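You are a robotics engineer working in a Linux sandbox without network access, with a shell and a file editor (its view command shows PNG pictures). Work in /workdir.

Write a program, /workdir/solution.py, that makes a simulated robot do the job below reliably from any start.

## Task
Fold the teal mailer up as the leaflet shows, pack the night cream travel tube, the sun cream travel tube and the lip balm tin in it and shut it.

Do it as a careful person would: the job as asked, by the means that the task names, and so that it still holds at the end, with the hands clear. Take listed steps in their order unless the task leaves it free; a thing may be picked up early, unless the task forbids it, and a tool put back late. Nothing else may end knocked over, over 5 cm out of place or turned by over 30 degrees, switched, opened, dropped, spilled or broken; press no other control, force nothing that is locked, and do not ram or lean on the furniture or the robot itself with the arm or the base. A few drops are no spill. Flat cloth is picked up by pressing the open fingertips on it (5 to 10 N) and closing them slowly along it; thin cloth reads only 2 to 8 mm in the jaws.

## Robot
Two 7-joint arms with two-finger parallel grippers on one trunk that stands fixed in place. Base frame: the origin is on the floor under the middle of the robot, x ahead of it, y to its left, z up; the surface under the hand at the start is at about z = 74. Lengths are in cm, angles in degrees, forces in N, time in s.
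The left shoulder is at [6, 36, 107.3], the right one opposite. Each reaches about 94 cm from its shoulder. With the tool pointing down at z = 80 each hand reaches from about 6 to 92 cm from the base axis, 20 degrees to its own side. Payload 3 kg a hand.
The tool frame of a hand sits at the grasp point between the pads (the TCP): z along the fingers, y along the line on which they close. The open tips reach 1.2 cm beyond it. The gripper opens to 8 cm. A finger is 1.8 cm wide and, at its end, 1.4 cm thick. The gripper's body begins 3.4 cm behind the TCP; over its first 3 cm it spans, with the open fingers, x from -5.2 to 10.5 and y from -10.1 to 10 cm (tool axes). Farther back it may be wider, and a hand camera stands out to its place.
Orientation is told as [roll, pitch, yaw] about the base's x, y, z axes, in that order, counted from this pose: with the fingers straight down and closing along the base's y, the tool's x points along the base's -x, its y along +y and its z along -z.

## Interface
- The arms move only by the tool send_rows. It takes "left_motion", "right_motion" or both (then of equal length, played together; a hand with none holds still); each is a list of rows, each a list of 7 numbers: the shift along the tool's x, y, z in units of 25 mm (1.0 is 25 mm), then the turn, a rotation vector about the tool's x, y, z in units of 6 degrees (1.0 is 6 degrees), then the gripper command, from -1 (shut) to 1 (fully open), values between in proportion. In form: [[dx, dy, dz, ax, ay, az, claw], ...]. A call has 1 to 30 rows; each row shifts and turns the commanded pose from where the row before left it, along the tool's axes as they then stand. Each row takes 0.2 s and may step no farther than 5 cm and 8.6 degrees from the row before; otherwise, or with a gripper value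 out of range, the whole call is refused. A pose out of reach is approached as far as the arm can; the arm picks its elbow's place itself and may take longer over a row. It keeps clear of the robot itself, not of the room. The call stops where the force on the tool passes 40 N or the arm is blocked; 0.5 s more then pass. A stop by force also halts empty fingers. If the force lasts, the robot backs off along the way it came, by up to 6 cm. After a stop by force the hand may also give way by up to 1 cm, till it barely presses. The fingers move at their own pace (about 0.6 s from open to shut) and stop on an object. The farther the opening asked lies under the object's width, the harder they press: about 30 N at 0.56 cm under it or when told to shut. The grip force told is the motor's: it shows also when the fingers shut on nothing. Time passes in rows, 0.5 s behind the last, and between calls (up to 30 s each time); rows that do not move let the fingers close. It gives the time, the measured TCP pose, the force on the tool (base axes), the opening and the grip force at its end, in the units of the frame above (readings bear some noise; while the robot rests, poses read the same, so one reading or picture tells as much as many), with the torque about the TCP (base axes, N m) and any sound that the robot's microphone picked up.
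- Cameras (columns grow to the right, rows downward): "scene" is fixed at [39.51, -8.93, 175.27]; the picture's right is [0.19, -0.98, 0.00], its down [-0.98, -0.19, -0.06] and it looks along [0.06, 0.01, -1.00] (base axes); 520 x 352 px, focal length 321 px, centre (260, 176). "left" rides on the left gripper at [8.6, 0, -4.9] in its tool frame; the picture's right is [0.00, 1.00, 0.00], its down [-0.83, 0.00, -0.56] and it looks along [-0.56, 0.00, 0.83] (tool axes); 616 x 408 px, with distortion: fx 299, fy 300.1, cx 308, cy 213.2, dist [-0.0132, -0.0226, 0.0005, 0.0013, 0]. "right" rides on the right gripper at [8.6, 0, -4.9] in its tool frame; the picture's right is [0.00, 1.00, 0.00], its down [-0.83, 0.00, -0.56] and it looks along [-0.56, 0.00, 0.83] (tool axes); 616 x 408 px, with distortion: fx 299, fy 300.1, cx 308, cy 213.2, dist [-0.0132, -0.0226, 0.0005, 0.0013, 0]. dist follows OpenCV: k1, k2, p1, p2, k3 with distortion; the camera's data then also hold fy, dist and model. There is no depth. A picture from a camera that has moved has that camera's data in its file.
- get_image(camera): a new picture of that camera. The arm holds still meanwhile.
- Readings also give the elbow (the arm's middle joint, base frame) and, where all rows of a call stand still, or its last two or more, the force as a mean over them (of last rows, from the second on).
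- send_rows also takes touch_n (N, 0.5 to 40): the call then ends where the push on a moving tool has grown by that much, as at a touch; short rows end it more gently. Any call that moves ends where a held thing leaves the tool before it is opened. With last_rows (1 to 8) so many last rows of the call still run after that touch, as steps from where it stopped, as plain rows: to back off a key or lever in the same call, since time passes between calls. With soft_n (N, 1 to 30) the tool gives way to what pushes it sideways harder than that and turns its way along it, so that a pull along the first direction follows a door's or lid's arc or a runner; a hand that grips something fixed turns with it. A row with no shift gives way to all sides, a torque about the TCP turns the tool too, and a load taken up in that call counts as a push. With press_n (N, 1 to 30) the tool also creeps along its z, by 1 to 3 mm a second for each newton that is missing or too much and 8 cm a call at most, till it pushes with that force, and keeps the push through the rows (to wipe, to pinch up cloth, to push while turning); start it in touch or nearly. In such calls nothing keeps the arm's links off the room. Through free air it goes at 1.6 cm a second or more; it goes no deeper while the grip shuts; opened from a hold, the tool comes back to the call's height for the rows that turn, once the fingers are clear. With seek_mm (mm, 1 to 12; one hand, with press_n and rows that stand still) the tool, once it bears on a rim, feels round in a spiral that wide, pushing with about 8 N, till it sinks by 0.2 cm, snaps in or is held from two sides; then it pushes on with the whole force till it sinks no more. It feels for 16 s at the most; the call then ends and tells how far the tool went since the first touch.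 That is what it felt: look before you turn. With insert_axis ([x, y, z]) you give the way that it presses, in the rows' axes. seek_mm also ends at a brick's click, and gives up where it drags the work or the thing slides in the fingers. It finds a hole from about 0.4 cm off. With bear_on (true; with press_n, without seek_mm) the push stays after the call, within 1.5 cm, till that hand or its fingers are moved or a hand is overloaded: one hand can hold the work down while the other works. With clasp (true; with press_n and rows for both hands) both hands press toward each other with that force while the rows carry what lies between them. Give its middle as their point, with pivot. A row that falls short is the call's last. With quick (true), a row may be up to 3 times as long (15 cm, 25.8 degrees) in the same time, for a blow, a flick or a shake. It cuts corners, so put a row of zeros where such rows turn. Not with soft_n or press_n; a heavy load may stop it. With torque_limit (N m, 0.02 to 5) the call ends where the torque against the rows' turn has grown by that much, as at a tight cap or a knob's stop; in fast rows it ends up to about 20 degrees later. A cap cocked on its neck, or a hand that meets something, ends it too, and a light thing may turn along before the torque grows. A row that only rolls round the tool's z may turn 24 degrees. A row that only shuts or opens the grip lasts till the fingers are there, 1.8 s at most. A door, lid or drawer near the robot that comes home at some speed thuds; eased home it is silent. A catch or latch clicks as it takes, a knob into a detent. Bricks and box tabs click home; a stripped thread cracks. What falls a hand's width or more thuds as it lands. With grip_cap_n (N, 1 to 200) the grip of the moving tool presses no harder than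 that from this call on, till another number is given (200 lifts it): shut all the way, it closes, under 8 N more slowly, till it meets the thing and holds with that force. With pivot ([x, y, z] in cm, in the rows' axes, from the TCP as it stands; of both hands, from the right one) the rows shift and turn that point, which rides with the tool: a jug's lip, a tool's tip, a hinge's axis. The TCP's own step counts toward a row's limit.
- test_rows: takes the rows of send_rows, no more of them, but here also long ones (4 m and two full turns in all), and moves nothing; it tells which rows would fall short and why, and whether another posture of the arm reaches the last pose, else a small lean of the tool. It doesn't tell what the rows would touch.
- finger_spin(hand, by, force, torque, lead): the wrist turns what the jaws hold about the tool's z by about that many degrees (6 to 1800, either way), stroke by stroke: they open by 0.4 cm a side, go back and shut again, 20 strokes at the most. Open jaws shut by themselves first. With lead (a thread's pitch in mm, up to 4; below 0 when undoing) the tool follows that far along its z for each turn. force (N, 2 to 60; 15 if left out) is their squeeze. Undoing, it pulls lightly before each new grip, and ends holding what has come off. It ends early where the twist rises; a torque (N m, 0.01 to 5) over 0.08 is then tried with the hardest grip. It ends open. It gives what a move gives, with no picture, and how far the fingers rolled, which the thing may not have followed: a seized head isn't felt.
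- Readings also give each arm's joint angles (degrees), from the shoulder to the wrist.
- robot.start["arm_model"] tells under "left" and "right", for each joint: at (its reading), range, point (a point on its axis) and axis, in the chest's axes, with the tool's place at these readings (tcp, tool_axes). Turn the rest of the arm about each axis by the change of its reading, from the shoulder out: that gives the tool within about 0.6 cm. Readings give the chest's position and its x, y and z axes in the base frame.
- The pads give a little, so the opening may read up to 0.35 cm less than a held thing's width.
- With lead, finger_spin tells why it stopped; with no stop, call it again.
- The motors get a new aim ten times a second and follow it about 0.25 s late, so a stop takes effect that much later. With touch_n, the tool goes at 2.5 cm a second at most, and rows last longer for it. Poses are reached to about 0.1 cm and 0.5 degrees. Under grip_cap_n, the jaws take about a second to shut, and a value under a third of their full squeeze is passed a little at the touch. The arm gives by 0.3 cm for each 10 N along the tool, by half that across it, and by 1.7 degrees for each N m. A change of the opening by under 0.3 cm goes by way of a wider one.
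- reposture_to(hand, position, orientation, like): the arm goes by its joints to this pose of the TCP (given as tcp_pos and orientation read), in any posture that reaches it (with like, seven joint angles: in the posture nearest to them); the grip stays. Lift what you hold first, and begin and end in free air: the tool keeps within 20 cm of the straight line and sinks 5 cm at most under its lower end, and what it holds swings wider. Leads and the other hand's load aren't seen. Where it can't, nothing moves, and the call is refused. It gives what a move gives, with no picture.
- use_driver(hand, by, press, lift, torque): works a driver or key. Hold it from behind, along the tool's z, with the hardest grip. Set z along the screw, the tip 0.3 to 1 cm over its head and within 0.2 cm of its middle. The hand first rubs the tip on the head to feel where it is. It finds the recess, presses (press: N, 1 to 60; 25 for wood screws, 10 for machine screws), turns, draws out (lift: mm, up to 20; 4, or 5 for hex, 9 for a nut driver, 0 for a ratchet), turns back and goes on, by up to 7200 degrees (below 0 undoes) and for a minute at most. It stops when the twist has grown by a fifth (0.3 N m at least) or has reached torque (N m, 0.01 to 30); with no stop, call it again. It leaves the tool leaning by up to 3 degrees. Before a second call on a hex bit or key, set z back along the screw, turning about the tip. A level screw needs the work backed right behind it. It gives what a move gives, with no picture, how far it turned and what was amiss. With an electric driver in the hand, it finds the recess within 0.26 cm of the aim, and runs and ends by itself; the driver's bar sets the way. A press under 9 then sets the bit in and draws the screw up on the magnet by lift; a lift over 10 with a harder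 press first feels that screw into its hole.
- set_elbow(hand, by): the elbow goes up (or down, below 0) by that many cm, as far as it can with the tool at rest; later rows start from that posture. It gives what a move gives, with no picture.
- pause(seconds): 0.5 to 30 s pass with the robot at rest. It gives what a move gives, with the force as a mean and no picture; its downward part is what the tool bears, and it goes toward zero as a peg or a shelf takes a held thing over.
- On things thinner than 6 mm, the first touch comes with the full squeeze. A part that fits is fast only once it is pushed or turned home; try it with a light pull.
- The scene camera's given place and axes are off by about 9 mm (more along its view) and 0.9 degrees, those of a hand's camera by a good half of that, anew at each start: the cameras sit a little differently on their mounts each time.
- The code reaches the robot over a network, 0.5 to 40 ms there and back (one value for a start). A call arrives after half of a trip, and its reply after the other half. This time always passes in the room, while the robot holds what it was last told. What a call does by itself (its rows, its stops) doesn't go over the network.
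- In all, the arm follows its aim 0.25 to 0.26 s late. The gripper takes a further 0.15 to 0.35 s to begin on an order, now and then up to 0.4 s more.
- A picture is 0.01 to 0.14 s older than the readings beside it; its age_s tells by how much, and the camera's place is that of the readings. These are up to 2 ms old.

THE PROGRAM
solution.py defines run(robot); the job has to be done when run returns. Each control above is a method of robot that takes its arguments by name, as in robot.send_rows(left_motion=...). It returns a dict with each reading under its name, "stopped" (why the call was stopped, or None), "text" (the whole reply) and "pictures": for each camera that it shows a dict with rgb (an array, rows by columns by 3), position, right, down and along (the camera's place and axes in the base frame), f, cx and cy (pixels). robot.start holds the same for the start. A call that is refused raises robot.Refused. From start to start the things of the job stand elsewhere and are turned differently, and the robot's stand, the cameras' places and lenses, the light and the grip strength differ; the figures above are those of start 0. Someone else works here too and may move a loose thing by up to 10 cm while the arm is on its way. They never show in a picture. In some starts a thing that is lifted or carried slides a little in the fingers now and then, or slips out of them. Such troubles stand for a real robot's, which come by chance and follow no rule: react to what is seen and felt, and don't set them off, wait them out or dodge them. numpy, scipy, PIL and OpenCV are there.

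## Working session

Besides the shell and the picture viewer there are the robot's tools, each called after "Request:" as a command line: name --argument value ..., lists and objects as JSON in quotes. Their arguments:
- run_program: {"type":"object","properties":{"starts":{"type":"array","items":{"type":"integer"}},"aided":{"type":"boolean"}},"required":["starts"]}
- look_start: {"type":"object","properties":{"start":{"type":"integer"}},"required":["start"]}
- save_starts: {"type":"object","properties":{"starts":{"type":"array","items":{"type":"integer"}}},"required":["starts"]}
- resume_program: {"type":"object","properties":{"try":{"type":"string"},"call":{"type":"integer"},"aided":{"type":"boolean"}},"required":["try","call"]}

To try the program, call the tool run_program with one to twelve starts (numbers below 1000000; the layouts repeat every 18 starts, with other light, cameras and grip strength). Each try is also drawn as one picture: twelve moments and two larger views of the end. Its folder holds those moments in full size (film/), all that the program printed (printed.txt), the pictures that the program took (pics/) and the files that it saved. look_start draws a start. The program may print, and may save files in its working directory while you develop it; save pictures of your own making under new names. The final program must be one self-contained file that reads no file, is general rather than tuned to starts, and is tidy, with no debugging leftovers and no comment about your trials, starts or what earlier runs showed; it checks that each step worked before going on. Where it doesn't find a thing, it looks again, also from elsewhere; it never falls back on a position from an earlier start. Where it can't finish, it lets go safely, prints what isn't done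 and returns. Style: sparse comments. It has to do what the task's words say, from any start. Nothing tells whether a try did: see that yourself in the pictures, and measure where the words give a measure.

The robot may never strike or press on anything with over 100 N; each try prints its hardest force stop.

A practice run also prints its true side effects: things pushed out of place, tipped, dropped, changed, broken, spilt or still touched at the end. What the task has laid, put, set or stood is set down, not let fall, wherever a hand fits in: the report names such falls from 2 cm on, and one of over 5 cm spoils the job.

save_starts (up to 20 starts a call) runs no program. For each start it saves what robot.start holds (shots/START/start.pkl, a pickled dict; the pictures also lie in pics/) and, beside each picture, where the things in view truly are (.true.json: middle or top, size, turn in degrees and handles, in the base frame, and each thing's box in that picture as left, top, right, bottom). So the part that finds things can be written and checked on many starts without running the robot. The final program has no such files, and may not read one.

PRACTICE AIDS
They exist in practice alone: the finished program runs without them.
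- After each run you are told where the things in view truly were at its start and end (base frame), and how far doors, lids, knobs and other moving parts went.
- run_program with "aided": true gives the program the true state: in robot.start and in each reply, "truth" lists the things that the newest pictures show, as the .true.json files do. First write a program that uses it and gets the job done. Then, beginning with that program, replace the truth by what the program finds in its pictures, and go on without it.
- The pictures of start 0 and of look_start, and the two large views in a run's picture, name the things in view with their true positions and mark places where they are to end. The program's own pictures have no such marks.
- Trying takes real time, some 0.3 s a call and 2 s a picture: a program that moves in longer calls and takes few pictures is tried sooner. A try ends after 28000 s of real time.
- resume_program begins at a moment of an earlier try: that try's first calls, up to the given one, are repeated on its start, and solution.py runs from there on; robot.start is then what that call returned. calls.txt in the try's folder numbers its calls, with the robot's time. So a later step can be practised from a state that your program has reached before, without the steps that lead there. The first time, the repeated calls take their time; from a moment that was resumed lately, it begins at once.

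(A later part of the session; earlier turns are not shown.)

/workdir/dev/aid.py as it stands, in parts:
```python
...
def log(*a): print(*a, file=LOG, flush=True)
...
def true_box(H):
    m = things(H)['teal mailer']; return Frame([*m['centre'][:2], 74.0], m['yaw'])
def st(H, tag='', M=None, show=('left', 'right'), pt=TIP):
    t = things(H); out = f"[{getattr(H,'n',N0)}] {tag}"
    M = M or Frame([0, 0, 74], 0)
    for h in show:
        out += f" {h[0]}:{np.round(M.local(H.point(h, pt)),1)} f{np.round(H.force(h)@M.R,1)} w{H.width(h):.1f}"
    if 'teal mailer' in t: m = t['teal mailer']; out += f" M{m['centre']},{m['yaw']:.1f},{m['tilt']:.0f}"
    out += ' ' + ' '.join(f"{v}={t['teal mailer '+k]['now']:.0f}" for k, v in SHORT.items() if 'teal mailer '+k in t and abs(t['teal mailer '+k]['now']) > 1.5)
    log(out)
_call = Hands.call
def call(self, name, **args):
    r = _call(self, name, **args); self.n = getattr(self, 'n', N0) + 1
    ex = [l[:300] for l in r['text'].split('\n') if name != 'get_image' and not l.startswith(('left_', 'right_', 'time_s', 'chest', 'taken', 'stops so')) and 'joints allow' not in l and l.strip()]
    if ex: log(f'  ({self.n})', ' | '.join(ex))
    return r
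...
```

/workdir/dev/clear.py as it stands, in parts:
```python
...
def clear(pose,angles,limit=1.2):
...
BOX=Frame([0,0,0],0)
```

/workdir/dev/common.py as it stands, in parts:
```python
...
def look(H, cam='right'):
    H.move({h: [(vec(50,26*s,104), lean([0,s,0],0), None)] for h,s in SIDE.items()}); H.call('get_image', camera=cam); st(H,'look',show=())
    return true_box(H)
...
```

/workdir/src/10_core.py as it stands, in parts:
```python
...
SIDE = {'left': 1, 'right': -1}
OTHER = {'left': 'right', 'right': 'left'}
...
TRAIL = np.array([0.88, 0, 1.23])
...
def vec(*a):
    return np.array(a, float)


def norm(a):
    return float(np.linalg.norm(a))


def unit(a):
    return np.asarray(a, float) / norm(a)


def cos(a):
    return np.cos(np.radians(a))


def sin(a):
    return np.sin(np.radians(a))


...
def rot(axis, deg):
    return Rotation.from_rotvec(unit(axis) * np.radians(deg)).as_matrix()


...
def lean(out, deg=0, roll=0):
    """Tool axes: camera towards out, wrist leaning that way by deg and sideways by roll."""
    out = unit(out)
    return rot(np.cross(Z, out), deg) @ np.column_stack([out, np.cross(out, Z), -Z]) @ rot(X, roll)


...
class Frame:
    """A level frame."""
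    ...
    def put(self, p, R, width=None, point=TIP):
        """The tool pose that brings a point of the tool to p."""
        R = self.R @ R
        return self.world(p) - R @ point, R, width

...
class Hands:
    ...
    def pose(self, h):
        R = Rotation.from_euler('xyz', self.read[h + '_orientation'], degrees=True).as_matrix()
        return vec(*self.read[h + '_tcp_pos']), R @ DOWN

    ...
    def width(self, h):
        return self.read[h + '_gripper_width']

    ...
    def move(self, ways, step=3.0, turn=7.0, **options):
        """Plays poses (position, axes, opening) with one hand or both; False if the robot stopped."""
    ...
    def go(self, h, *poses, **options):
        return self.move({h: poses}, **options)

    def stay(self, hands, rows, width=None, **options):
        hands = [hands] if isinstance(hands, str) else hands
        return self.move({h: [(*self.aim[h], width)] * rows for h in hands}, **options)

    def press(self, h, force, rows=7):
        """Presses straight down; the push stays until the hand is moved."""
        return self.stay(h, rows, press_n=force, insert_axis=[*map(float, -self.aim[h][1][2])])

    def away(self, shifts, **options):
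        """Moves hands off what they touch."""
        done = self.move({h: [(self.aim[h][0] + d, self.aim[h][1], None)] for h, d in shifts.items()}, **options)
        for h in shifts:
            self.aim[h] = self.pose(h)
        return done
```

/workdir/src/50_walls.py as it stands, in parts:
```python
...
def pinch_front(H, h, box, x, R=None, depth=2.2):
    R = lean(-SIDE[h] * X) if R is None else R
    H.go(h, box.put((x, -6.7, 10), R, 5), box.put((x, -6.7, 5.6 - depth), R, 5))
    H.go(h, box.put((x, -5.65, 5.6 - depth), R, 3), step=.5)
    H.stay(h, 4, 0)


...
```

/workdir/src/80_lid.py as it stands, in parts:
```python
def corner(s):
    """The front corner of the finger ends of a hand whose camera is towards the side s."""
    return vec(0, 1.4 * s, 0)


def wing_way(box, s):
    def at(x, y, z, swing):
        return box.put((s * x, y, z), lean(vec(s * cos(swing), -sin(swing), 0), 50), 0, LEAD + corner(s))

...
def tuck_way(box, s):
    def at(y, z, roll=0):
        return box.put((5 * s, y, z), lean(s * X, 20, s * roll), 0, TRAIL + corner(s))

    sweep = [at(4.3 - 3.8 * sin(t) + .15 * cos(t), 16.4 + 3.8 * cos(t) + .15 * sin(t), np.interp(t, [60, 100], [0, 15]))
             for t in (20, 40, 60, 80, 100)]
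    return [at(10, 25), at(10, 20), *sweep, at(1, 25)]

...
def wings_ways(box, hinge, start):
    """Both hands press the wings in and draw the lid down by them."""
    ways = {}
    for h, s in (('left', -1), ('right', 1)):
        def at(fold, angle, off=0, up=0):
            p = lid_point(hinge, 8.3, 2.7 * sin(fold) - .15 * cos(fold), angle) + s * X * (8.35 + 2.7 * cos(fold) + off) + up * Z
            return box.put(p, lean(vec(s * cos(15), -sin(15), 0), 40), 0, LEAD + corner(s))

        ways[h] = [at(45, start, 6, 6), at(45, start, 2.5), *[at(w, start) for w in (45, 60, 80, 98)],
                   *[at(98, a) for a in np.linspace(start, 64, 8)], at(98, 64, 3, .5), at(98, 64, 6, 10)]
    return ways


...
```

```bash
cd /workdir; dev/l; dev/m r=044 -2: 1300
```

```text
/workdir/runs/044_start1/ last call: 245 440.8 s get_image
[196] look M[53.7, -0.1, 74.1],-91.0,0 F=88 B=88 lfe=75 lbe=71 ro=90 rt=86 ri=93
[200] hold l:[-26. -4.1 28.7] f[0.5 0. 0.1] w6.8 r:[5.1 -5.6 3. ] f[-0.1 -2.8 9.5] w0.3 M[53.8, -0.1, 74.2],-91.0,0 F=90 B=88 lfe=75 lbe=71 ro=90 rt=86 ri=93
[206] raised l:[-10.9 -1.3 10.2] f[-0.8 -0.3 0.5] w0.0 r:[4.9 -5.5 3. ] f[1.3 2.1 4.6] w0.3 M[54.0, 0.1, 74.2],-92.0,0 F=88 B=84 lfe=89 lbe=88 lo=82 li=6 ro=90 rt=86 ri=93
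[209] pinched l:[-9.1 -1.4 1.9] f[-1.1 0.6 3.6] w0.9 r:[5.1 -5.5 2.9] f[5.6 1.2 7.6] w0.3 M[54.0, 0.0, 74.1],-91.0,0 F=89 B=84 lfe=90 lbe=90 lo=90 li=106 ro=90 rt=86 ri=93
 (211) heard: click, click
[211] seated l:[-9.1 -1.3 1.2] f[0.3 -4.6 11. ] w2.0 r:[4.9 -5.5 2.9] f[2.3 0.6 7.7] w0.3 M[53.9, 0.1, 74.1],-92.0,0 F=89 B=84 lfe=90 lbe=90 lo=90 li=96 ro=90 rt=86 ri=93
[218] look M[53.8, 0.2, 74.1],-91.0,0 lfe=90 lbe=89 lo=90 lt=83 li=96 ro=90 rt=86 ri=93
{'name': 'lip balm tin', 'centre': [67.9, -42.0, 74.9], 'size': [4.4, 4.4, 1.8], 'yaw': -20.0, 'tilt': 0, 'foot_top_z': [74.0, 75.8]}
[222] in r:[0. -2.4 1.6] f[0.4 -0.6 -0.4] w4.3 M[53.8, 0.2, 74.1],-91.0,0 F=89 B=84 lfe=90 lbe=89 lo=90 lt=83 li=96 ro=90 rt=86 ri=93
[227] look M[53.8, 0.2, 74.1],-91.0,0 lfe=90 lbe=89 lo=90 lt=83 li=96 ro=90 rt=86 ri=93
{'name': 'sun cream travel tube', 'centre': [51.9, -41.9, 74.8], 'size': [3.8, 2.5, 10.0], 'yaw': -128.0, 'tilt': 98, 'foot_top_z': [72.9, 76.7]}
[231] in r:[3.7 0.4 1.6] f[-0.4 -0.7 0.1] w3.0 M[53.8, 0.2, 74.1],-91.0,0 F=89 B=84 lbe=89 lo=90 lt=83 li=96 ro=90 rt=86 ri=93
[236] look M[53.8, 0.2, 74.1],-91.0,0 lfe=90 rfe=90 lbe=89 lo=90 lt=83 li=96 ro=90 rt=86 ri=93
{'name': 'night cream travel tube', 'centre': [54.1, 43.3, 74.8], 'size': [3.8, 2.5, 10.0], 'yaw': -71.0, 'tilt': 98, 'foot_top_z': [72.9, 76.7]}
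[240] in l:[-3.7 0.3 1.4] f[0.5 0.2 -0.5] w3.0 M[53.8, 0.2, 74.1],-91.0,0 F=89 B=84 lfe=90 lbe=89 lo=90 lt=83 li=96 ro=90 ri=93
[245] look M[53.8, 0.2, 74.1],-91.0,0 lfe=90 rfe=90 lbe=89 lo=90 lt=83 li=96 ro=90 rt=86 ri=93
```

View /workdir/pics/m.png

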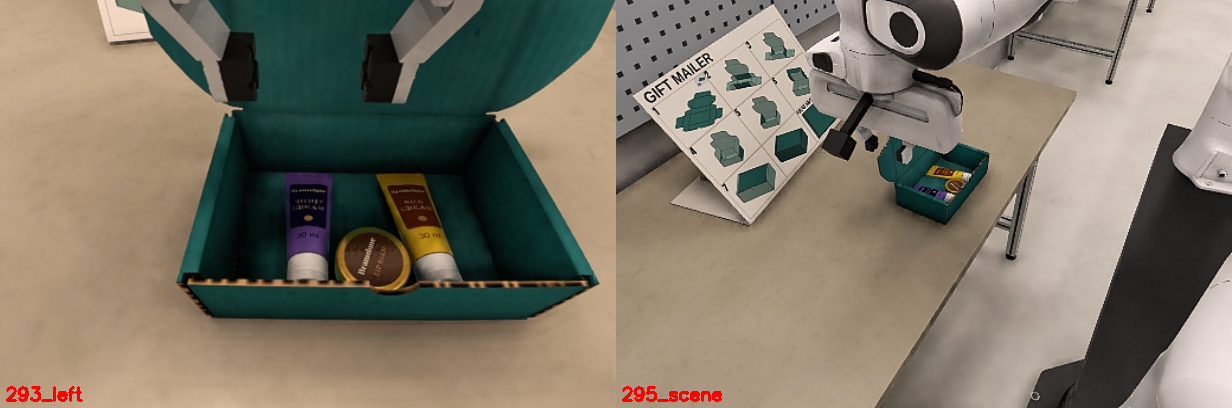

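```bash
cd /workdir; cat > dev/t.py <<'EOF'
N0=245
def run(robot):
    H = Hands(robot); box=true_box(H)
    for s,h in ((-1,'left'),(1,'right')):
        o=OTHER[h]
        pinch_front(H,o,box,0,lean(-SIDE[o]*X,15),depth=2.8); H.press(o,8,6); st(H,'hold',box,[o])
        way=wing_way(box,s)
        for i,j in ((0,3),(3,6),(6,8),(8,9),(9,11)): H.go(h,*way[i:j],step=1.5 if i else 3); st(H,'wing',box)
        if s==1:
            way=tuck_way(box,s)
            for i,j in ((0,2),(2,5),(5,7),(7,8)): H.go(h,*way[i:j],step=1.5 if i else 3); st(H,'tuck',box); H.call('get_image',camera='scene') if j==7 else 0
        H.go(h,(vec(50,26*SIDE[h],104), lean([0,SIDE[h],0],0), 8))
        H.away({o:.3*Z}); H.stay(o,3,3); H.away({o:3.2*Z}); H.away({o:box.R@vec(0,-8,3)}); box=look(H,'scene')
EOF
dev/b
```

```text
(no output)
```

Request:
resume_program --try "044_start1" --call 245 --aided true

```text
start 1: the program ran to its end; ended at 504 s after 37 calls; force stops 0; side effects: none; picture: runs/045_start1/film.png
truly, at the start (base frame, cm): teal mailer middle [56.3, -0.6, 74.1], turned -65.0 degrees; night cream travel tube middle [54.1, 43.3, 74.8], turned -71.0 degrees; teal mailer inside top [56.7, -0.5, 74.3], turned -65.0 degrees; sun cream travel tube middle [52.2, -22.8, 74.8], turned -128.0 degrees; lip balm tin middle [74.7, -15.5, 74.9], turned -20.0 degrees; teal mailer right inner wall middle [64.1, -17.1, 74.1], turned to 0.0 degrees (shut 90.0, open 0.0); teal mailer right front ear middle [53.8, -14.6, 74.1], turned to -0.0 degrees (shut 90.0, open 0.0); teal mailer left inner wall middle [48.5, 15.8, 74.1], turned to 0.0 degrees (shut 90.0, open 0.0); teal mailer right wall top middle [62.8, -14.4, 74.1], turned to 0.0 degrees (shut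 90.0, open 0.0); teal mailer right outer wall middle [61.5, -11.6, 74.1], turned to -0.0 degrees (shut 90.0, open 0.0); teal mailer left wall top middle [49.8, 13.1, 74.1], turned to 0.0 degrees (shut 90.0, open 0.0); teal mailer left outer wall middle [51.1, 10.3, 74.1], turned to -0.0 degrees (shut 90.0, open 0.0); teal mailer left back ear middle [58.9, 13.3, 74.1], turned to 0.0 degrees (shut 90.0, open 0.0); teal mailer right back ear middle [68.7, -7.4, 74.1], turned to 0.0 degrees (shut 90.0, open 0.0); teal mailer left front ear middle [43.9, 6.2, 74.1], turned to -0.0 degrees (shut 90.0, open 0.0); teal mailer front wall middle [48.8, -4.2, 74.1], turned to 0.0 degrees (shut 90.0, open 0.0)
truly, at the end (base frame, cm): teal mailer middle [53.9, 0.1, 74.1], turned -91.0 degrees; night cream travel tube middle [54.3, 3.9, 75.1], turned -91.0 degrees; teal mailer inside top [54.3, 0.1, 74.3], turned -91.0 degrees; sun cream travel tube middle [54.2, -3.6, 75.1], turned -89.0 degrees; lip balm tin middle [51.1, 0.1, 75.2], turned -24.0 degrees; teal mailer right lid wing middle [57.9, -9.5, 85.3], turned to 46.9 degrees (shut 90.0, open 0.0); teal mailer left lid wing middle [58.3, 9.6, 85.3], turned to 46.5 degrees (shut 90.0, open 0.0); teal mailer tuck flap middle [58.4, 0.0, 92.7], turned to 29.5 degrees (shut 90.0, open 0.0); teal mailer left wall top middle [54.1, 9.2, 79.7], turned to 83.1 degrees (shut 90.0, open 0.0); teal mailer right wall top middle [53.7, -8.9, 79.7], turned to 86.1 degrees (shut 90.0, open 0.0); teal mailer left outer wall middle [54.1, 9.5, 76.9], turned to 89.5 degrees (shut 90.0, open 0.0); teal mailer left front ear middle [51.0, 9.2, 76.7], turned to 89.5 degrees (shut 90.0, open 0.0); teal mailer right outer wall middle [53.7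, -9.2, 76.9], turned to 89.5 degrees (shut 90.0, open 0.0); teal mailer left inner wall middle [54.1, 8.8, 77.0], turned to 96.1 degrees (shut 90.0, open 0.0); teal mailer right front ear middle [50.5, -8.8, 76.7], turned to 89.5 degrees (shut 90.0, open 0.0); teal mailer right inner wall middle [53.7, -8.5, 77.0], turned to 93.1 degrees (shut 90.0, open 0.0)
truly, parts that move: teal mailer right inner wall turns from 90 (shut) to 0 (open) degrees: 0 at the start, 0 to 93.1 on the way, 93.1 at the end; teal mailer right front ear turns from 90 (shut) to 0 (open) degrees: -0 at the start, -0 to 89.5 on the way, 89.5 at the end; teal mailer left inner wall turns from 90 (shut) to 0 (open) degrees: 0 at the start, 0 to 106.4 on the way, 96.1 at the end; teal mailer right wall top turns from 90 (shut) to 0 (open) degrees: 0 at the start, 0 to 86.1 on the way, 86.1 at the end; teal mailer right outer wall turns from 90 (shut) to 0 (open) degrees: -0 at the start, -0 to 89.5 on the way, 89.5 at the end; teal mailer left wall top turns from 90 (shut) to 0 (open) degrees: 0 at the start, 0 to 90.3 on the way, 83.1 at the end; teal mailer left outer wall turns from 90 (shut) to 0 (open) degrees: -0 at the start, -0 to 90.3 on the way, 89.5 at the end; teal mailer left back ear turns from 90 (shut) to 0 (open) degrees: 0 at the start, 0 to 89.8 on the way, 89.5 at the end
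```

```bash
cd /workdir; dev/l; dev/m -3: 1400
```

```text
/workdir/runs/045_start1/ last call: 282 503.9 s get_image
[249] hold r:[0.2 -5.5 2.6] f[1.3 -3.1 8.5] w0.2 M[54.0, 0.3, 74.1],-91.0,0 F=89 B=84 lfe=90 rfe=90 rbe=89 lo=90 lt=83 li=96 ro=90 rt=86 ri=93
[250] wing l:[-12.2 10.1 10.6] f[1. 0.3 -0.1] w0.0 r:[0.1 -5.5 2.6] f[-0.4 1. 4.1] w0.2 M[54.0, 0.3, 74.1],-91.0,0 F=89 lfe=90 rfe=90 lbe=89 lo=90 lt=83 li=96 ro=90 rt=86 ri=93
[251] wing l:[-11.8 4.7 10.5] f[-2.4 1.1 -0.5] w0.0 r:[0.2 -5.5 2.5] f[1.5 -1. 5.1] w0.2 M[54.0, 0.2, 74.2],-91.0,0 F=90 lfe=90 rfe=90 lbe=90 lo=90 lt=83 li=96 ro=90 rt=86 ri=93 lw=34
[252] wing l:[-10. 3.2 10.6] f[-1.4 0.7 -1.9] w0.0 r:[0.2 -5.5 2.5] f[0.3 -2.6 8.1] w0.2 M[54.0, 0.2, 74.2],-91.0,1 F=90 lfe=90 rfe=90 lbe=90 lo=90 lt=83 li=96 ro=90 rt=86 ri=93 lw=78
[253] wing l:[-9. 2.9 10.7] f[-1.8 1.2 -0.5] w0.0 r:[0.2 -5.5 2.5] f[1.3 -2.1 6.4] w0.3 M[54.0, 0.2, 74.2],-91.0,0 F=90 L=3 lfe=90 rfe=90 lbe=90 lo=90 lt=83 li=96 rt=86 ri=93 lw=96
[254] wing l:[-17.5 3.4 19.5] f[0.1 1.1 -0.4] w0.0 r:[0.2 -5.5 2.5] f[-0.2 -1.4 7.5] w0.3 M[54.0, 0.3, 74.1],-91.0,0 F=90 B=89 lfe=90 rfe=90 rbe=90 lo=90 lt=83 li=96 ro=90 rt=86 ri=93
[261] look M[53.9, 0.2, 74.1],-91.0,0 lfe=90 rfe=90 lo=90 lt=83 li=96 ro=90 rt=86 ri=93 lw=47
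[265] hold l:[-0.2 -5.6 2.9] f[1.2 -2.5 9.1] w0.3 M[53.9, 0.1, 74.1],-91.0,0 F=90 B=89 lfe=90 rfe=90 lbe=90 lo=90 lt=83 li=96 ro=90 rt=86 ri=93
[266] wing l:[-0.2 -5.6 2.8] f[-0.1 -0.8 7.6] w0.3 r:[12.3 10. 10.5] f[0.7 0.5 0.9] w0.0 M[53.9, 0.1, 74.2],-91.0,0 F=90 B=89 lfe=90 rfe=90 lo=90 lt=83 li=96 ro=90 rt=86 ri=93
[267] wing l:[-0.3 -5.6 2.8] f[-0.9 -2.4 8.3] w0.3 r:[11.7 4.7 10.5] f[3.4 1.1 -1. ] w0.0 M[54.0, 0.2, 74.3],-91.0,1 F=90 lfe=90 rfe=90 rbe=90 lo=90 lt=83 li=96 ro=90 rt=86 ri=93 rw=33
[268] wing l:[-0.3 -5.6 2.8] f[-2.5 -1.8 8.6] w0.3 r:[9.8 3. 10.4] f[1.5 2.1 -0.7] w0.0 M[54.0, 0.2, 74.3],-91.0,1 F=90 lfe=90 rfe=90 rbe=90 lo=90 lt=83 li=96 ro=90 rt=86 ri=93 rw=79
[269] wing l:[-0.3 -5.6 2.8] f[-2.4 -1.3 8.9] w0.3 r:[8.9 2.9 10.5] f[1.9 1.2 0.5] w0.0 M[54.0, 0.2, 74.2],-91.0,1 F=90 L=2 lfe=90 rfe=90 rbe=90 lt=83 li=96 ro=90 rt=86 ri=93 rw=97
[270] wing l:[-0.2 -5.6 2.8] f[-0.8 -0.4 7.9] w0.3 r:[17.5 3.4 19.1] f[-0. 0.8 -0.7] w0.0 M[54.0, 0.1, 74.2],-91.0,0 F=90 B=89 lfe=90 rfe=90 lbe=90 lo=90 lt=83 li=96 ro=90 rt=86 ri=93
[271] tuck l:[-0.2 -5.6 2.8] f[-1.5 -1.1 9.2] w0.3 r:[4.1 11.3 20.3] f[0.3 0. 0.1] w0.0 M[54.0, 0.1, 74.2],-91.0,0 F=90 B=89 lfe=90 rfe=90 lo=90 lt=83 li=96 ro=90 rt=86 ri=93
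[272] tuck l:[-0.2 -5.6 2.9] f[-1. -1.4 7.3] w0.3 r:[4. 2.7 19.3] f[0.2 5.2 11.8] w0.0 M[54.0, 0.1, 74.2],-91.0,1 F=90 L=12 T=24 lfe=90 rfe=90 lo=90 lt=83 li=96 rt=86 ri=93 rw=47
[273] tuck l:[-0.2 -5.6 2.7] f[0.3 2.9 2.8] w0.3 r:[4.1 2.4 18.1] f[-1.3 6.3 30.5] w0.0 M[54.0, 0.1, 74.2],-91.0,1 F=91 L=6 T=62 lfe=90 rfe=90 lo=90 lt=83 li=96 rt=86 ri=93 rw=47
[275] tuck l:[-0.2 -5.6 2.7] f[1.7 -0.5 5.8] w0.3 r:[4.1 1.8 23.7] f[-0.2 -0.4 -0.1] w0.0 M[53.9, 0.1, 74.3],-91.0,1 F=91 B=90 T=30 lfe=90 rfe=90 lo=90 lt=83 li=96 ro=90 rt=86 ri=93
[282] look M[53.9, 0.1, 74.1],-91.0,0 T=30 lfe=90 rfe=90 lo=90 lt=83 li=96 ro=90 rt=86 ri=93 lw=46 rw=47
```

View /workdir/pics/m.png

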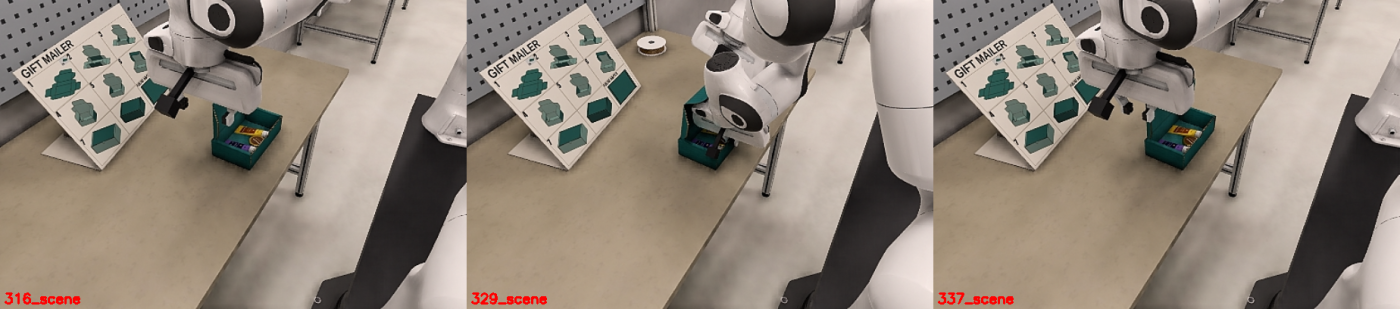

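```bash
cd /workdir; ls runs/045_start1/film runs/045_start1/pics | tail -30; python3 -c "
import cv2
im=cv2.imread('runs/045_start1/pics/329_scene.png'); print(im.shape)
cv2.imwrite('pics/m.png',cv2.resize(im[0:230,180:440],None,fx=4,fy=4,interpolation=cv2.INTER_CUBIC))"; grep -n '^27[0-9]' runs/045_start1/calls.txt
```

```text
runs/045_start1/film:
00_340s.png
01_358s.png
02_378s.png
03_398s.png
04_421s.png
05_441s.png
06_441s.png
07_465s.png
08_469s.png
09_493s.png
10_504s.png
11_504s.png

runs/045_start1/pics:
299_scene.json
299_scene.png
316_scene.json
316_scene.png
329_scene.json
329_scene.png
337_scene.json
337_scene.png
(352, 520, 3)
270:270 487.6 s send_rows
271:271 489.7 s send_rows
272:272 491.6 s send_rows
273:273 493.0 s send_rows
274:274 493.0 s get_image
275:275 494.5 s send_rows
276:276 496.6 s send_rows
277:277 497.4 s send_rows
278:278 498.9 s send_rows
279:279 499.8 s send_rows
```

View /workdir/pics/m.png

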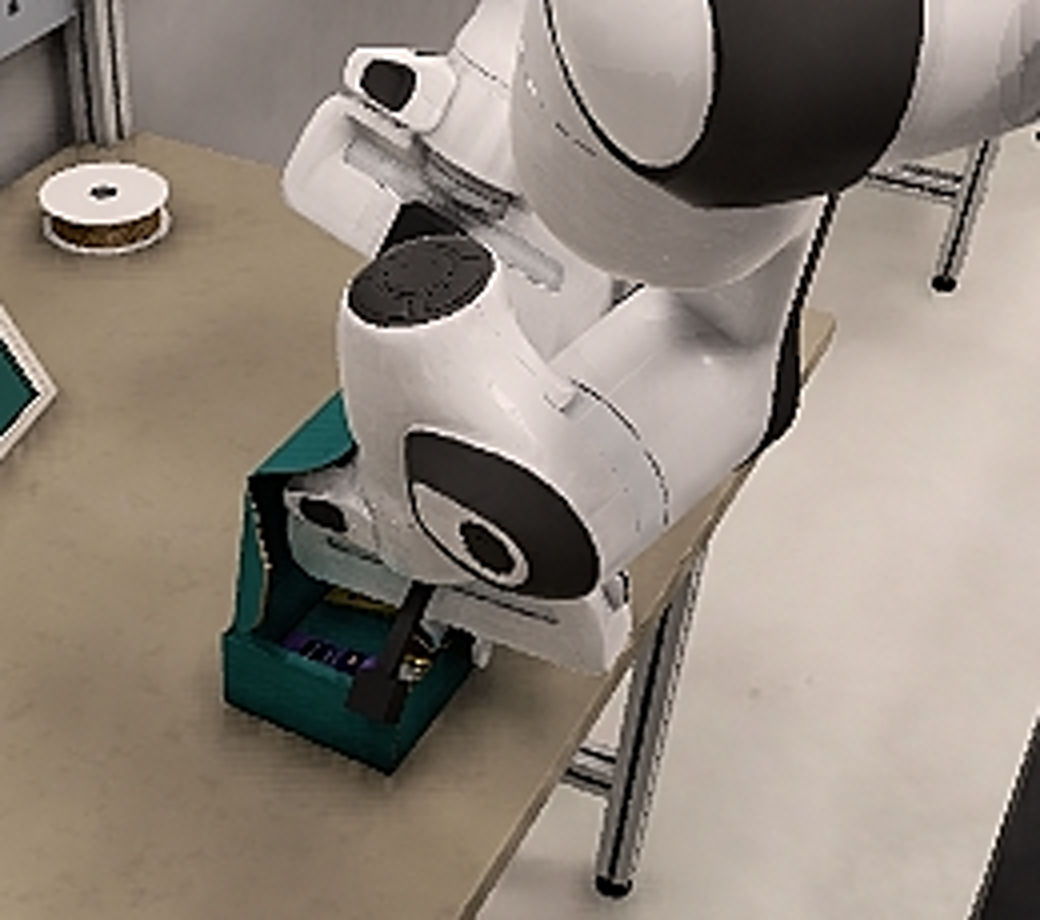

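```bash
cd /workdir; python3 -c "
import pickle,pprint
s=pickle.load(open('shots/1/start.pkl','rb')); pprint.pprint(s['arm_model'],width=200,compact=True); print([k for k in s]); print(s['left_joint angles'],s['left_elbow'],s['chest position'],s['chest axes'])"
```

```text
{'left': {'at': [6.18, -19.6, 7.76, 139.62, 3.01, 59.86, 12.01],
          'axis': [[0.0, 0.0, -1.0], [0.1077, 0.9942, 0.0], [0.3336, -0.0361, -0.942], [0.2331, 0.9714, 0.0453], [-0.8459, 0.1796, 0.5023], [0.2076, 0.9782, -0.0001], [0.0002, 0.0, 1.0]],
          'point': [[6.0, 36.0, 0.0], [6.0, 36.0, 0.0], [-4.54, 37.14, 29.77], [3.0, 35.21, 32.51], [39.43, 27.03, 20.35], [39.43, 27.03, 20.35], [48.04, 25.2, 9.65]],
          'range': [[-164.0, 164.0], [-99.0, 99.0], [-164.0, 164.0], [6.0, 174.0], [-164.0, 164.0], [-33.0, 179.0], [-209.0, 119.0]],
          'slides': [False, False, False, False, False, False, False],
          'tcp': [48.04, 25.2, -0.35],
          'tool_axes': [[-1.0, -0.0004, 0.0002], [-0.0004, 1.0, 0.0], [-0.0002, 0.0, -1.0]]},
 'right': {'at': [7.69, -3.58, 4.97, 124.08, 0.36, 59.49, 12.44],
           'axis': [[0.0, 0.0, 1.0], [-0.1338, 0.991, 0.0], [-0.0619, -0.0084, 0.9981], [-0.219, 0.9757, -0.0054], [0.8412, 0.186, -0.5078], [-0.2159, 0.9764, 0.0], [-0.0001, 0.0, -1.0]],
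           'point': [[6.0, -36.0, 0.0], [6.0, -36.0, 0.0], [4.04, -36.26, 31.54], [12.08, -34.46, 32.05], [48.46, -26.36, 19.66], [48.46, -26.36, 19.66], [57.05, -24.46, 8.96]],
           'range': [[-164.0, 164.0], [-99.0, 99.0], [-164.0, 164.0], [6.0, 174.0], [-164.0, 164.0], [-33.0, 179.0], [-209.0, 119.0]],
           'slides': [False, False, False, False, False, False, False],
           'tcp': [57.05, -24.46, -1.04],
           'tool_axes': [[-1.0, -0.0005, 0.0001], [-0.0005, 1.0, 0.0], [-0.0001, 0.0, -1.0]]}}
['stopped', 'text', 'time_s', 'left_tcp_pos', 'left_orientation', 'left_ft_force', 'left_ft_torque', 'left_gripper_width', 'left_gripper_force', 'left_joint angles', 'left_elbow', 'right_tcp_pos', 'right_orientation', 'right_ft_force', 'right_ft_torque', 'right_gripper_width', 'right_gripper_force', 'right_joint angles', 'right_elbow', 'chest position', 'chest axes', 'pictures', 'arm_model']
[6.2, -19.6, 7.8, 139.6, 3.0, 59.9, 12.0] [2.99, 34.9, 140.02] [0.02, 0.01, 107.3] [[1.0, 0.0004, 0.0], [-0.0004, 1.0, 0.0], [0.0, 0.0, 1.0]]
```

```bash
cd /workdir; python3 -c "
import cv2,numpy as np
a=cv2.imread('runs/045_start1/film/08_469s.png'); b=cv2.imread('runs/045_start1/film/09_493s.png'); print(a.shape)
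cv2.imwrite('pics/m.png',np.hstack([a,b]))"
```

```text
(400, 640, 3)
```

View /workdir/pics/m.png

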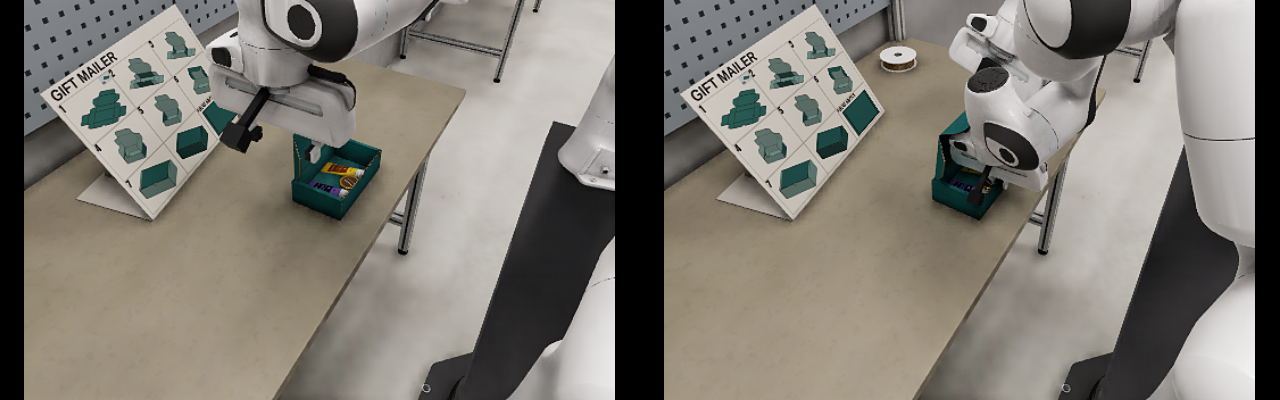

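```bash
cd /workdir; python3 -c "
import cv2,numpy as np
ims=[cv2.resize(cv2.imread(f'shots/{k}/pics/000_scene.png'),(520,352)) for k in (0,2,3,4,5,7)]
cv2.imwrite('pics/m.png',np.vstack([np.hstack(ims[:3]),np.hstack(ims[3:])]))" 2>&1 || ls shots/0/pics
```

```text
(no output)
```

View /workdir/pics/m.png

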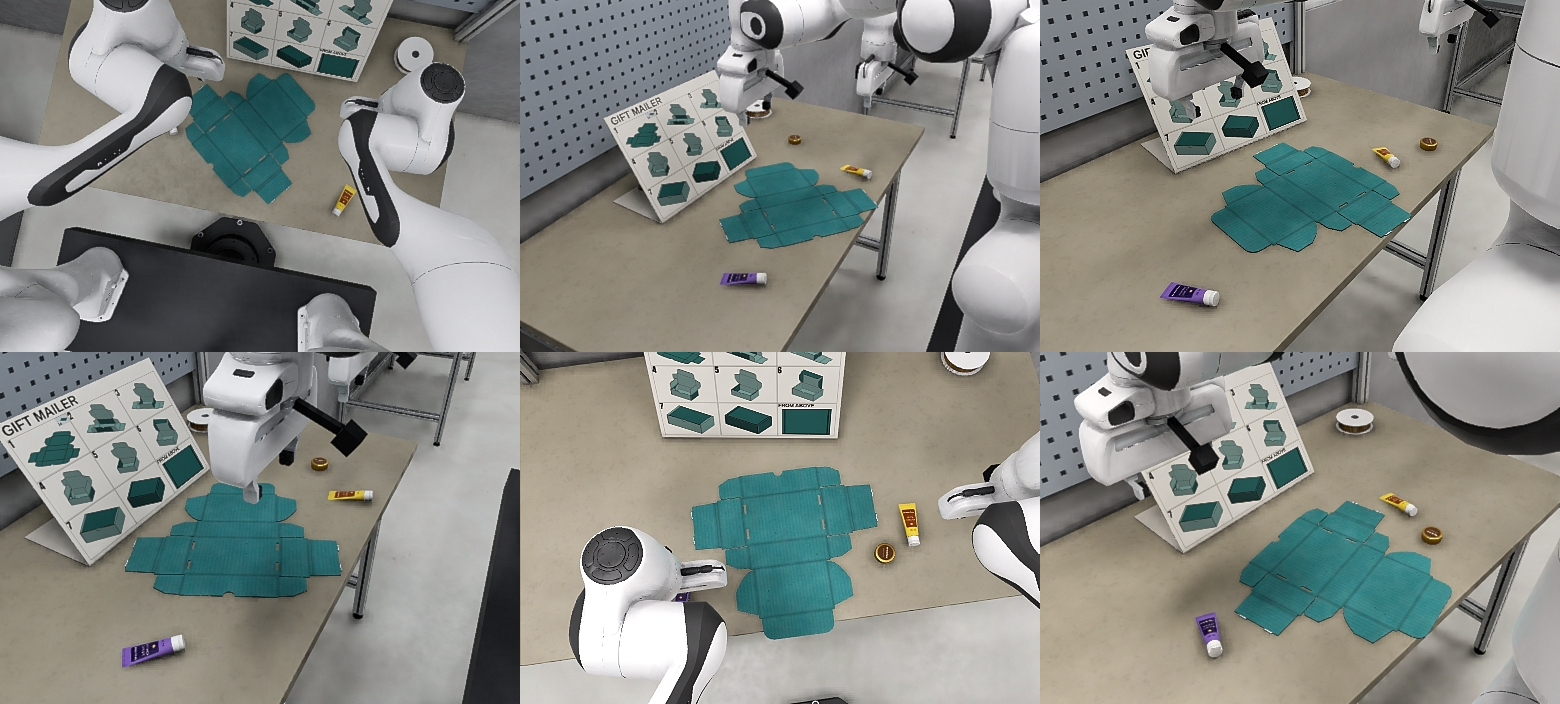

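```bash
cd /workdir
python3 - <<'EOF'
import re
p='/workdir/dev/aid.py'; s=open(p).read()
s=s.replace("_call = Hands.call\n",'''ARM=%s
def spheres(H,h):
    m=ARM[h]; q=np.array(H.read[h+'_joint angles'])-m['at']; R=np.eye(3); t=np.zeros(3); P=[];A=[]
    for a,p,d in zip(np.array(m['axis']),np.array(m['point']),q):
        P.append(R@p+t+[0,0,107.3]); A.append(R@a); T=rot(a,d); R,t=R@T,t+R@(p-T@p)
    w=P[5]; inn=-SIDE[h]*A[5]; back=unit(P[3]-w); p,Rt=H.pose(h); up=-Rt[:,2]; f=p+10*up
    S=[('l5',w+7.2*inn,5.8),('l6',w-1*inn,5.2),('l6',f+10.7*up+1*up,4.8),('l6',f+14.5*up,4.5),('l7',f+4*up,4.6),('elb',P[3],7.5)]
    S+=[('fin',w+9*inn+k*back,3) for k in(6,10,14)]+[('fore',w+k*back+(3 if k<20 else 0)*inn,5.5) for k in(18,24,30)]
    S+=[('body',p+Rt@[0,y,z],2.6) for y in(-7.8,-4,0,4,7.8) for z in(-5.8,-8)]+[('blk',p+Rt@[-3.6,0,-6.5],2),('cam',p+Rt@[8.7,0,-5.6],2.3),('cam',p+Rt@[5,0,-9],1.5)]
    S+=[('fing',p+Rt@[0,s*(H.width(h)/2+.7),z],.9) for s in(1,-1) for z in(.4,-1,-2.5)]
    return S
def gap(H):
    return min((norm(a[1]-b[1])-a[2]-b[2],a[0],b[0]) for a in spheres(H,'left') for b in spheres(H,'right'))
_call = Hands.call
''' % repr({h:{k:v for k,v in m.items() if k in('at','axis','point')} for h,m in __import__('pickle').load(open('/workdir/shots/1/start.pkl','rb'))['arm_model'].items()}))
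s=s.replace("    if ex: log(","    g=gap(self)\n    if g[0]<2 and name!='get_image': ex.append('ARMS gap %.1f %s %s'%g)\n    if ex: log(")
open(p,'w').write(s)
p='/workdir/src/80_lid.py'; s=open(p).read()
s=s.replace('''    def at(y, z, roll=0):
        return box.put((5 * s, y, z), lean(s * X, 20, s * roll), 0, TRAIL + corner(s))

    sweep = [at(4.3 - 3.8 * sin(t) + .15 * cos(t), 16.4 + 3.8 * cos(t) + .15 * sin(t), np.interp(t, [60, 100], [0, 15]))
             for t in (20, 40, 60, 80, 100)]
    return [at(10, 25), at(10, 20), *sweep, at(1, 25)]''','''    def at(y, z, roll=0):
        return box.put((4.5 * s, y, z), lean(s * X, 58) @ rot(Z, s * roll), 0, TRAIL + corner(s))

    sweep = [at(4.3 - 3.8 * sin(t) + .15 * cos(t), 16.4 + 3.8 * cos(t) + .15 * sin(t), np.interp(t, [60, 100], [0, 20]))
             for t in (20, 40, 60, 80, 100)]
    return [at(10, 25), at(10, 19.5), *sweep, at(2, 25)]''')
open(p,'w').write(s)
EOF
cat > /tmp/c.py <<'EOF'
exec(open('/workdir/dev/clear.py').read())
base={'front':90,'back':90,**{(k,s):a for s in(1,-1) for k,a in(('front ear',90),('back ear',90),('outer',90),('top',86),('inner',93),('wing',47))}}
for sg in (1,):
  for p,t in zip(tuck_way(BOX,1)[2:7],(20,40,60,80,100)):
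    print(t,clear(p,{**base,'lid':7,'tuck':t-7}), p[1][:,1])
EOF
python3 /tmp/c.py
```

```text
20 f+1/tuck:-1.2 [ 0. -1.  0.]
40 f+1/tuck:-1.3 f-1/tuck:1.0 [ 0. -1.  0.]
60 f+1/tuck:-1.5 f-1/tuck:0.6 [ 0. -1.  0.]
80 f+1/tuck:-2.4 f-1/tuck:-2.4 f-1/lid:0.9 cam/wing+1:1.1 [-0.1 -1.   0.1]
100 f+1/tuck:-2.4 f-1/tuck:-2.4 f-1/lid:0.4 body/wing+1:0.7 f-1/wing+1:0.9 cam/wing+1:1.1 body/lid:1.1 [-0.2 -0.9  0.3]
```

```bash
cd /workdir; sed -i 's/lean(s \* X, 58) @ rot(Z, s \* roll)/lean(s * X, 52) @ rot(Z, -s * roll)/; s/np.interp(t, \[60, 100\], \[0, 20\])/np.interp(t, [50, 100], [0, 25])/' src/80_lid.py; python3 /tmp/c.py
cat > dev/t.py <<'EOF'
N0=270
def run(robot):
    H = Hands(robot); box=Frame([53.9,.1,74],-91); H.grip={'left':0,'right':0}
    s,h,o=1,'right','left'
    H.press(o,8,3)
    way=tuck_way(box,s)
    for i,j in ((0,2),(2,4),(4,5),(5,6),(6,7),(7,8)): H.go(h,*way[i:j],step=1.5 if i else 3); st(H,'tuck',box); H.call('get_image',camera='scene') if j==7 else 0
    H.go(h,(vec(50,26*SIDE[h],104), lean([0,SIDE[h],0],0), 8))
    H.away({o:.3*Z}); H.stay(o,3,3); H.away({o:3.2*Z}); H.away({o:box.R@vec(0,-8,3)}); box=look(H,'scene')
    hinge=vec(0,5.65,5.65)
    ways=wings_ways(box,hinge,0)
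    for i,j in ((0,2),(2,4),(4,6),(6,8),(8,10),(10,12),(12,14)):
        H.move({h:w[i:j] for h,w in ways.items()},step=1.5 if i else 3); st(H,'wings',box)
        if j in(6,14): H.call('get_image',camera='left'); H.call('get_image',camera='scene'); st(H,'seen',show=())
    H.move({h:w[14:] for h,w in ways.items()}); look(H,'scene'); H.call('get_image',camera='left')
EOF
sed -i 's/np.linspace(start, 64, 8)\], at(98, 64, 3, .5), at(98, 64, 6, 10)/np.linspace(start, 60, 8)], at(98, 60, 3, .5), at(98, 60, 6, 10)/' src/80_lid.py; dev/b
```

```text
20 f+1/tuck:-1.2 [ 0. -1.  0.]
40 f+1/tuck:-1.3 f-1/tuck:1.0 [ 0. -1.  0.]
60 f+1/tuck:-1.3 f-1/tuck:0.7 [ 0.1 -1.  -0.1]
80 f+1/tuck:-1.5 f-1/tuck:0.4 [ 0.2 -1.  -0.2]
100 f+1/tuck:-2.2 f-1/tuck:0.1 f-1/lid:1.1 [ 0.3 -0.9 -0.3]
```

Request:
resume_program --try "045_start1" --call 270 --aided true

```text
start 1: the program ran to its end; ended at 520 s after 30 calls; force stops 0; side effects: none; picture: runs/046_start1/film.png
truly, at the start (base frame, cm): teal mailer middle [56.3, -0.6, 74.1], turned -65.0 degrees; night cream travel tube middle [54.1, 43.3, 74.8], turned -71.0 degrees; teal mailer inside top [56.7, -0.5, 74.3], turned -65.0 degrees; sun cream travel tube middle [52.2, -22.8, 74.8], turned -128.0 degrees; lip balm tin middle [74.7, -15.5, 74.9], turned -20.0 degrees; teal mailer right inner wall middle [64.1, -17.1, 74.1], turned to 0.0 degrees (shut 90.0, open 0.0); teal mailer right front ear middle [53.8, -14.6, 74.1], turned to -0.0 degrees (shut 90.0, open 0.0); teal mailer left inner wall middle [48.5, 15.8, 74.1], turned to 0.0 degrees (shut 90.0, open 0.0); teal mailer right wall top middle [62.8, -14.4, 74.1], turned to 0.0 degrees (shut 90.0, open 0.0); teal mailer right outer wall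 middle [61.5, -11.6, 74.1], turned to -0.0 degrees (shut 90.0, open 0.0); teal mailer left wall top middle [49.8, 13.1, 74.1], turned to 0.0 degrees (shut 90.0, open 0.0); teal mailer left outer wall middle [51.1, 10.3, 74.1], turned to -0.0 degrees (shut 90.0, open 0.0); teal mailer left back ear middle [58.9, 13.3, 74.1], turned to 0.0 degrees (shut 90.0, open 0.0); teal mailer right back ear middle [68.7, -7.4, 74.1], turned to 0.0 degrees (shut 90.0, open 0.0); teal mailer left front ear middle [43.9, 6.2, 74.1], turned to -0.0 degrees (shut 90.0, open 0.0); teal mailer front wall middle [48.8, -4.2, 74.1], turned to 0.0 degrees (shut 90.0, open 0.0)
truly, at the end (base frame, cm): teal mailer middle [52.6, 0.2, 74.1], turned -91.0 degrees; night cream travel tube middle [53.2, 4.1, 75.1], turned -91.0 degrees; teal mailer inside top [53.0, 0.2, 74.3], turned -91.0 degrees; sun cream travel tube middle [53.0, -3.4, 75.1], turned -89.0 degrees; lip balm tin middle [49.9, 0.2, 75.2], turned -23.0 degrees; teal mailer left lid wing middle [56.6, 9.5, 85.2], turned to 52.6 degrees (shut 90.0, open 0.0); teal mailer right lid wing middle [56.3, -9.3, 85.2], turned to 53.8 degrees (shut 90.0, open 0.0); teal mailer tuck flap middle [56.7, 0.1, 92.7], turned to 30.3 degrees (shut 90.0, open 0.0); teal mailer left wall top middle [52.8, 9.2, 79.7], turned to 83.1 degrees (shut 90.0, open 0.0); teal mailer right wall top middle [52.5, -8.9, 79.7], turned to 86.1 degrees (shut 90.0, open 0.0); teal mailer left outer wall middle [52.8, 9.5, 76.9], turned to 89.5 degrees (shut 90.0, open 0.0); teal mailer left inner wall middle [52.8, 8.8, 77.0], turned to 96.1 degrees (shut 90.0, open 0.0); teal mailer right outer wall middle [52.5, -9.2, 76.9], turned to 89.5 degrees (shut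 90.0, open 0.0); teal mailer left back ear middle [55.9, 9.1, 76.7], turned to 89.5 degrees (shut 90.0, open 0.0); teal mailer right inner wall middle [52.5, -8.5, 77.0], turned to 93.1 degrees (shut 90.0, open 0.0); teal mailer lid middle [58.1, 0.1, 85.1], turned to 0.9 degrees (shut 90.0, open 0.0)
truly, parts that move: teal mailer right inner wall turns from 90 (shut) to 0 (open) degrees: 0 at the start, 0 to 93.1 on the way, 93.1 at the end; teal mailer right front ear turns from 90 (shut) to 0 (open) degrees: -0 at the start, -0 to 89.5 on the way, 89.5 at the end; teal mailer left inner wall turns from 90 (shut) to 0 (open) degrees: 0 at the start, 0 to 96.1 on the way, 96.1 at the end; teal mailer right wall top turns from 90 (shut) to 0 (open) degrees: 0 at the start, 0 to 86.1 on the way, 86.1 at the end; teal mailer right outer wall turns from 90 (shut) to 0 (open) degrees: -0 at the start, -0 to 89.5 on the way, 89.5 at the end; teal mailer left wall top turns from 90 (shut) to 0 (open) degrees: 0 at the start, 0 to 83.2 on the way, 83.1 at the end; teal mailer left outer wall turns from 90 (shut) to 0 (open) degrees: -0 at the start, -0 to 89.5 on the way, 89.5 at the end; teal mailer left back ear turns from 90 (shut) to 0 (open) degrees: 0 at the start, 0 to 89.5 on the way, 89.5 at the end
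```

```bash
cd /workdir; dev/l | sed 's/ [lr][fb]e=[0-9]*//g; s/ [lr][oti]=[0-9]*//g'; dev/m -6: 1500
```

```text
/workdir/runs/046_start1/ last call: 300 519.6 s get_image
[272] tuck l:[-0.3 -5.6 2.9] f[1.7 -0.8 6.2] w0.3 r:[3.8 11.4 20.4] f[0. -0.6 -0.5] w0.0 M[53.9, 0.1, 74.2],-91.0,0 F=90 B=89
[273] tuck l:[-0.3 -5.6 2.8] f[0.4 -1.3 7.7] w0.3 r:[3.8 3.5 20.4] f[-0.3 1.9 2.9] w0.0 M[53.9, 0.1, 74.2],-91.0,0 F=90 B=90 L=13 T=6
[274] tuck l:[-0.3 -5.6 2.8] f[1.5 -1. 9. ] w0.3 r:[3.7 2.6 19.9] f[-1.2 3.3 12.3] w0.0 M[53.9, 0.1, 74.2],-91.0,0 F=90 L=12 T=26 rw=47
[275] tuck l:[-0.3 -5.7 2.8] f[0. -2.4 9. ] w0.3 r:[3.6 1.8 18.9] f[-0.8 3.1 16.3] w0.0 M[53.9, 0.1, 74.3],-91.0,2 F=91 L=7 T=58 rw=47
[276] tuck l:[-0.3 -5.7 2.6] f[2.3 3.5 -0.3] w0.3 r:[3.5 1.8 18.4] f[-2.3 6. 30.7] w0.0 M[53.9, 0.1, 74.2],-91.0,0 F=91 L=7 T=63 rw=47
[278] tuck l:[-0.3 -5.7 2.6] f[0.5 -0.2 2.6] w0.3 r:[3.9 3.3 25.8] f[-0.2 -0. -0.2] w0.0 M[53.9, 0.1, 74.2],-91.0,0 F=91 B=90 T=30
[285] look M[53.9, 0.2, 74.1],-91.0,0 T=30 lw=47 rw=47
[286] wings l:[-13.6 5. 13.2] f[0.5 0.1 0.1] w0.0 r:[13.5 5. 13.5] f[0.4 0.2 0.3] w0.0 M[53.9, 0.2, 74.1],-91.0,0 lw=47 rw=47
[287] wings l:[-10.6 4.5 13.2] f[-1. -0.2 -0.8] w0.0 r:[10.5 4.5 13.5] f[1.4 -0.3 -0.4] w0.0 M[53.9, 0.3, 74.2],-91.0,0 T=30 lw=62 rw=60
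[288] wings l:[-9. 4.2 13.2] f[-2.3 0.4 0.5] w0.0 r:[8.8 4.1 13.5] f[3.1 0.5 -0.3] w0.0 M[53.8, 0.3, 74.2],-91.0,0 T=30 lw=98 rw=100
[290] seen M[53.8, 0.3, 74.2],-91.0,0 T=30 lw=98 rw=100
[291] wings l:[-8.9 2.9 12.9] f[-2.2 -0.3 1.5] w0.0 r:[8.9 2.9 13.1] f[2.5 0.5 1.1] w0.0 M[53.4, 0.2, 74.1],-91.0,0 L=6 T=30 lw=98 rw=100
[292] wings l:[-8.9 0.8 11.4] f[-1.3 0.3 1.7] w0.0 r:[8.8 0.7 11.6] f[0.4 -0.2 1. ] w0.0 M[52.9, 0.2, 74.1],-91.0,0 L=11 lw=96 rw=99
[293] wings l:[-9. -0.8 9.1] f[-1.1 -0.1 -0.3] w0.0 r:[8.8 -0.9 9.5] f[1.3 -0.6 0.9] w0.0 M[52.6, 0.2, 74.1],-91.0,0 lw=87 rw=91
[294] wings l:[-8.8 -1.8 6.7] f[0.2 0.4 0.2] w0.0 r:[8.8 -1.8 7. ] f[-0.2 0.5 0.6] w0.0 M[52.6, 0.2, 74.1],-91.0,0 lw=53 rw=54
[296] seen M[52.6, 0.2, 74.1],-91.0,0 lw=53 rw=54
[299] look M[52.6, 0.2, 74.1],-91.0,0 T=30 lw=53 rw=54
```

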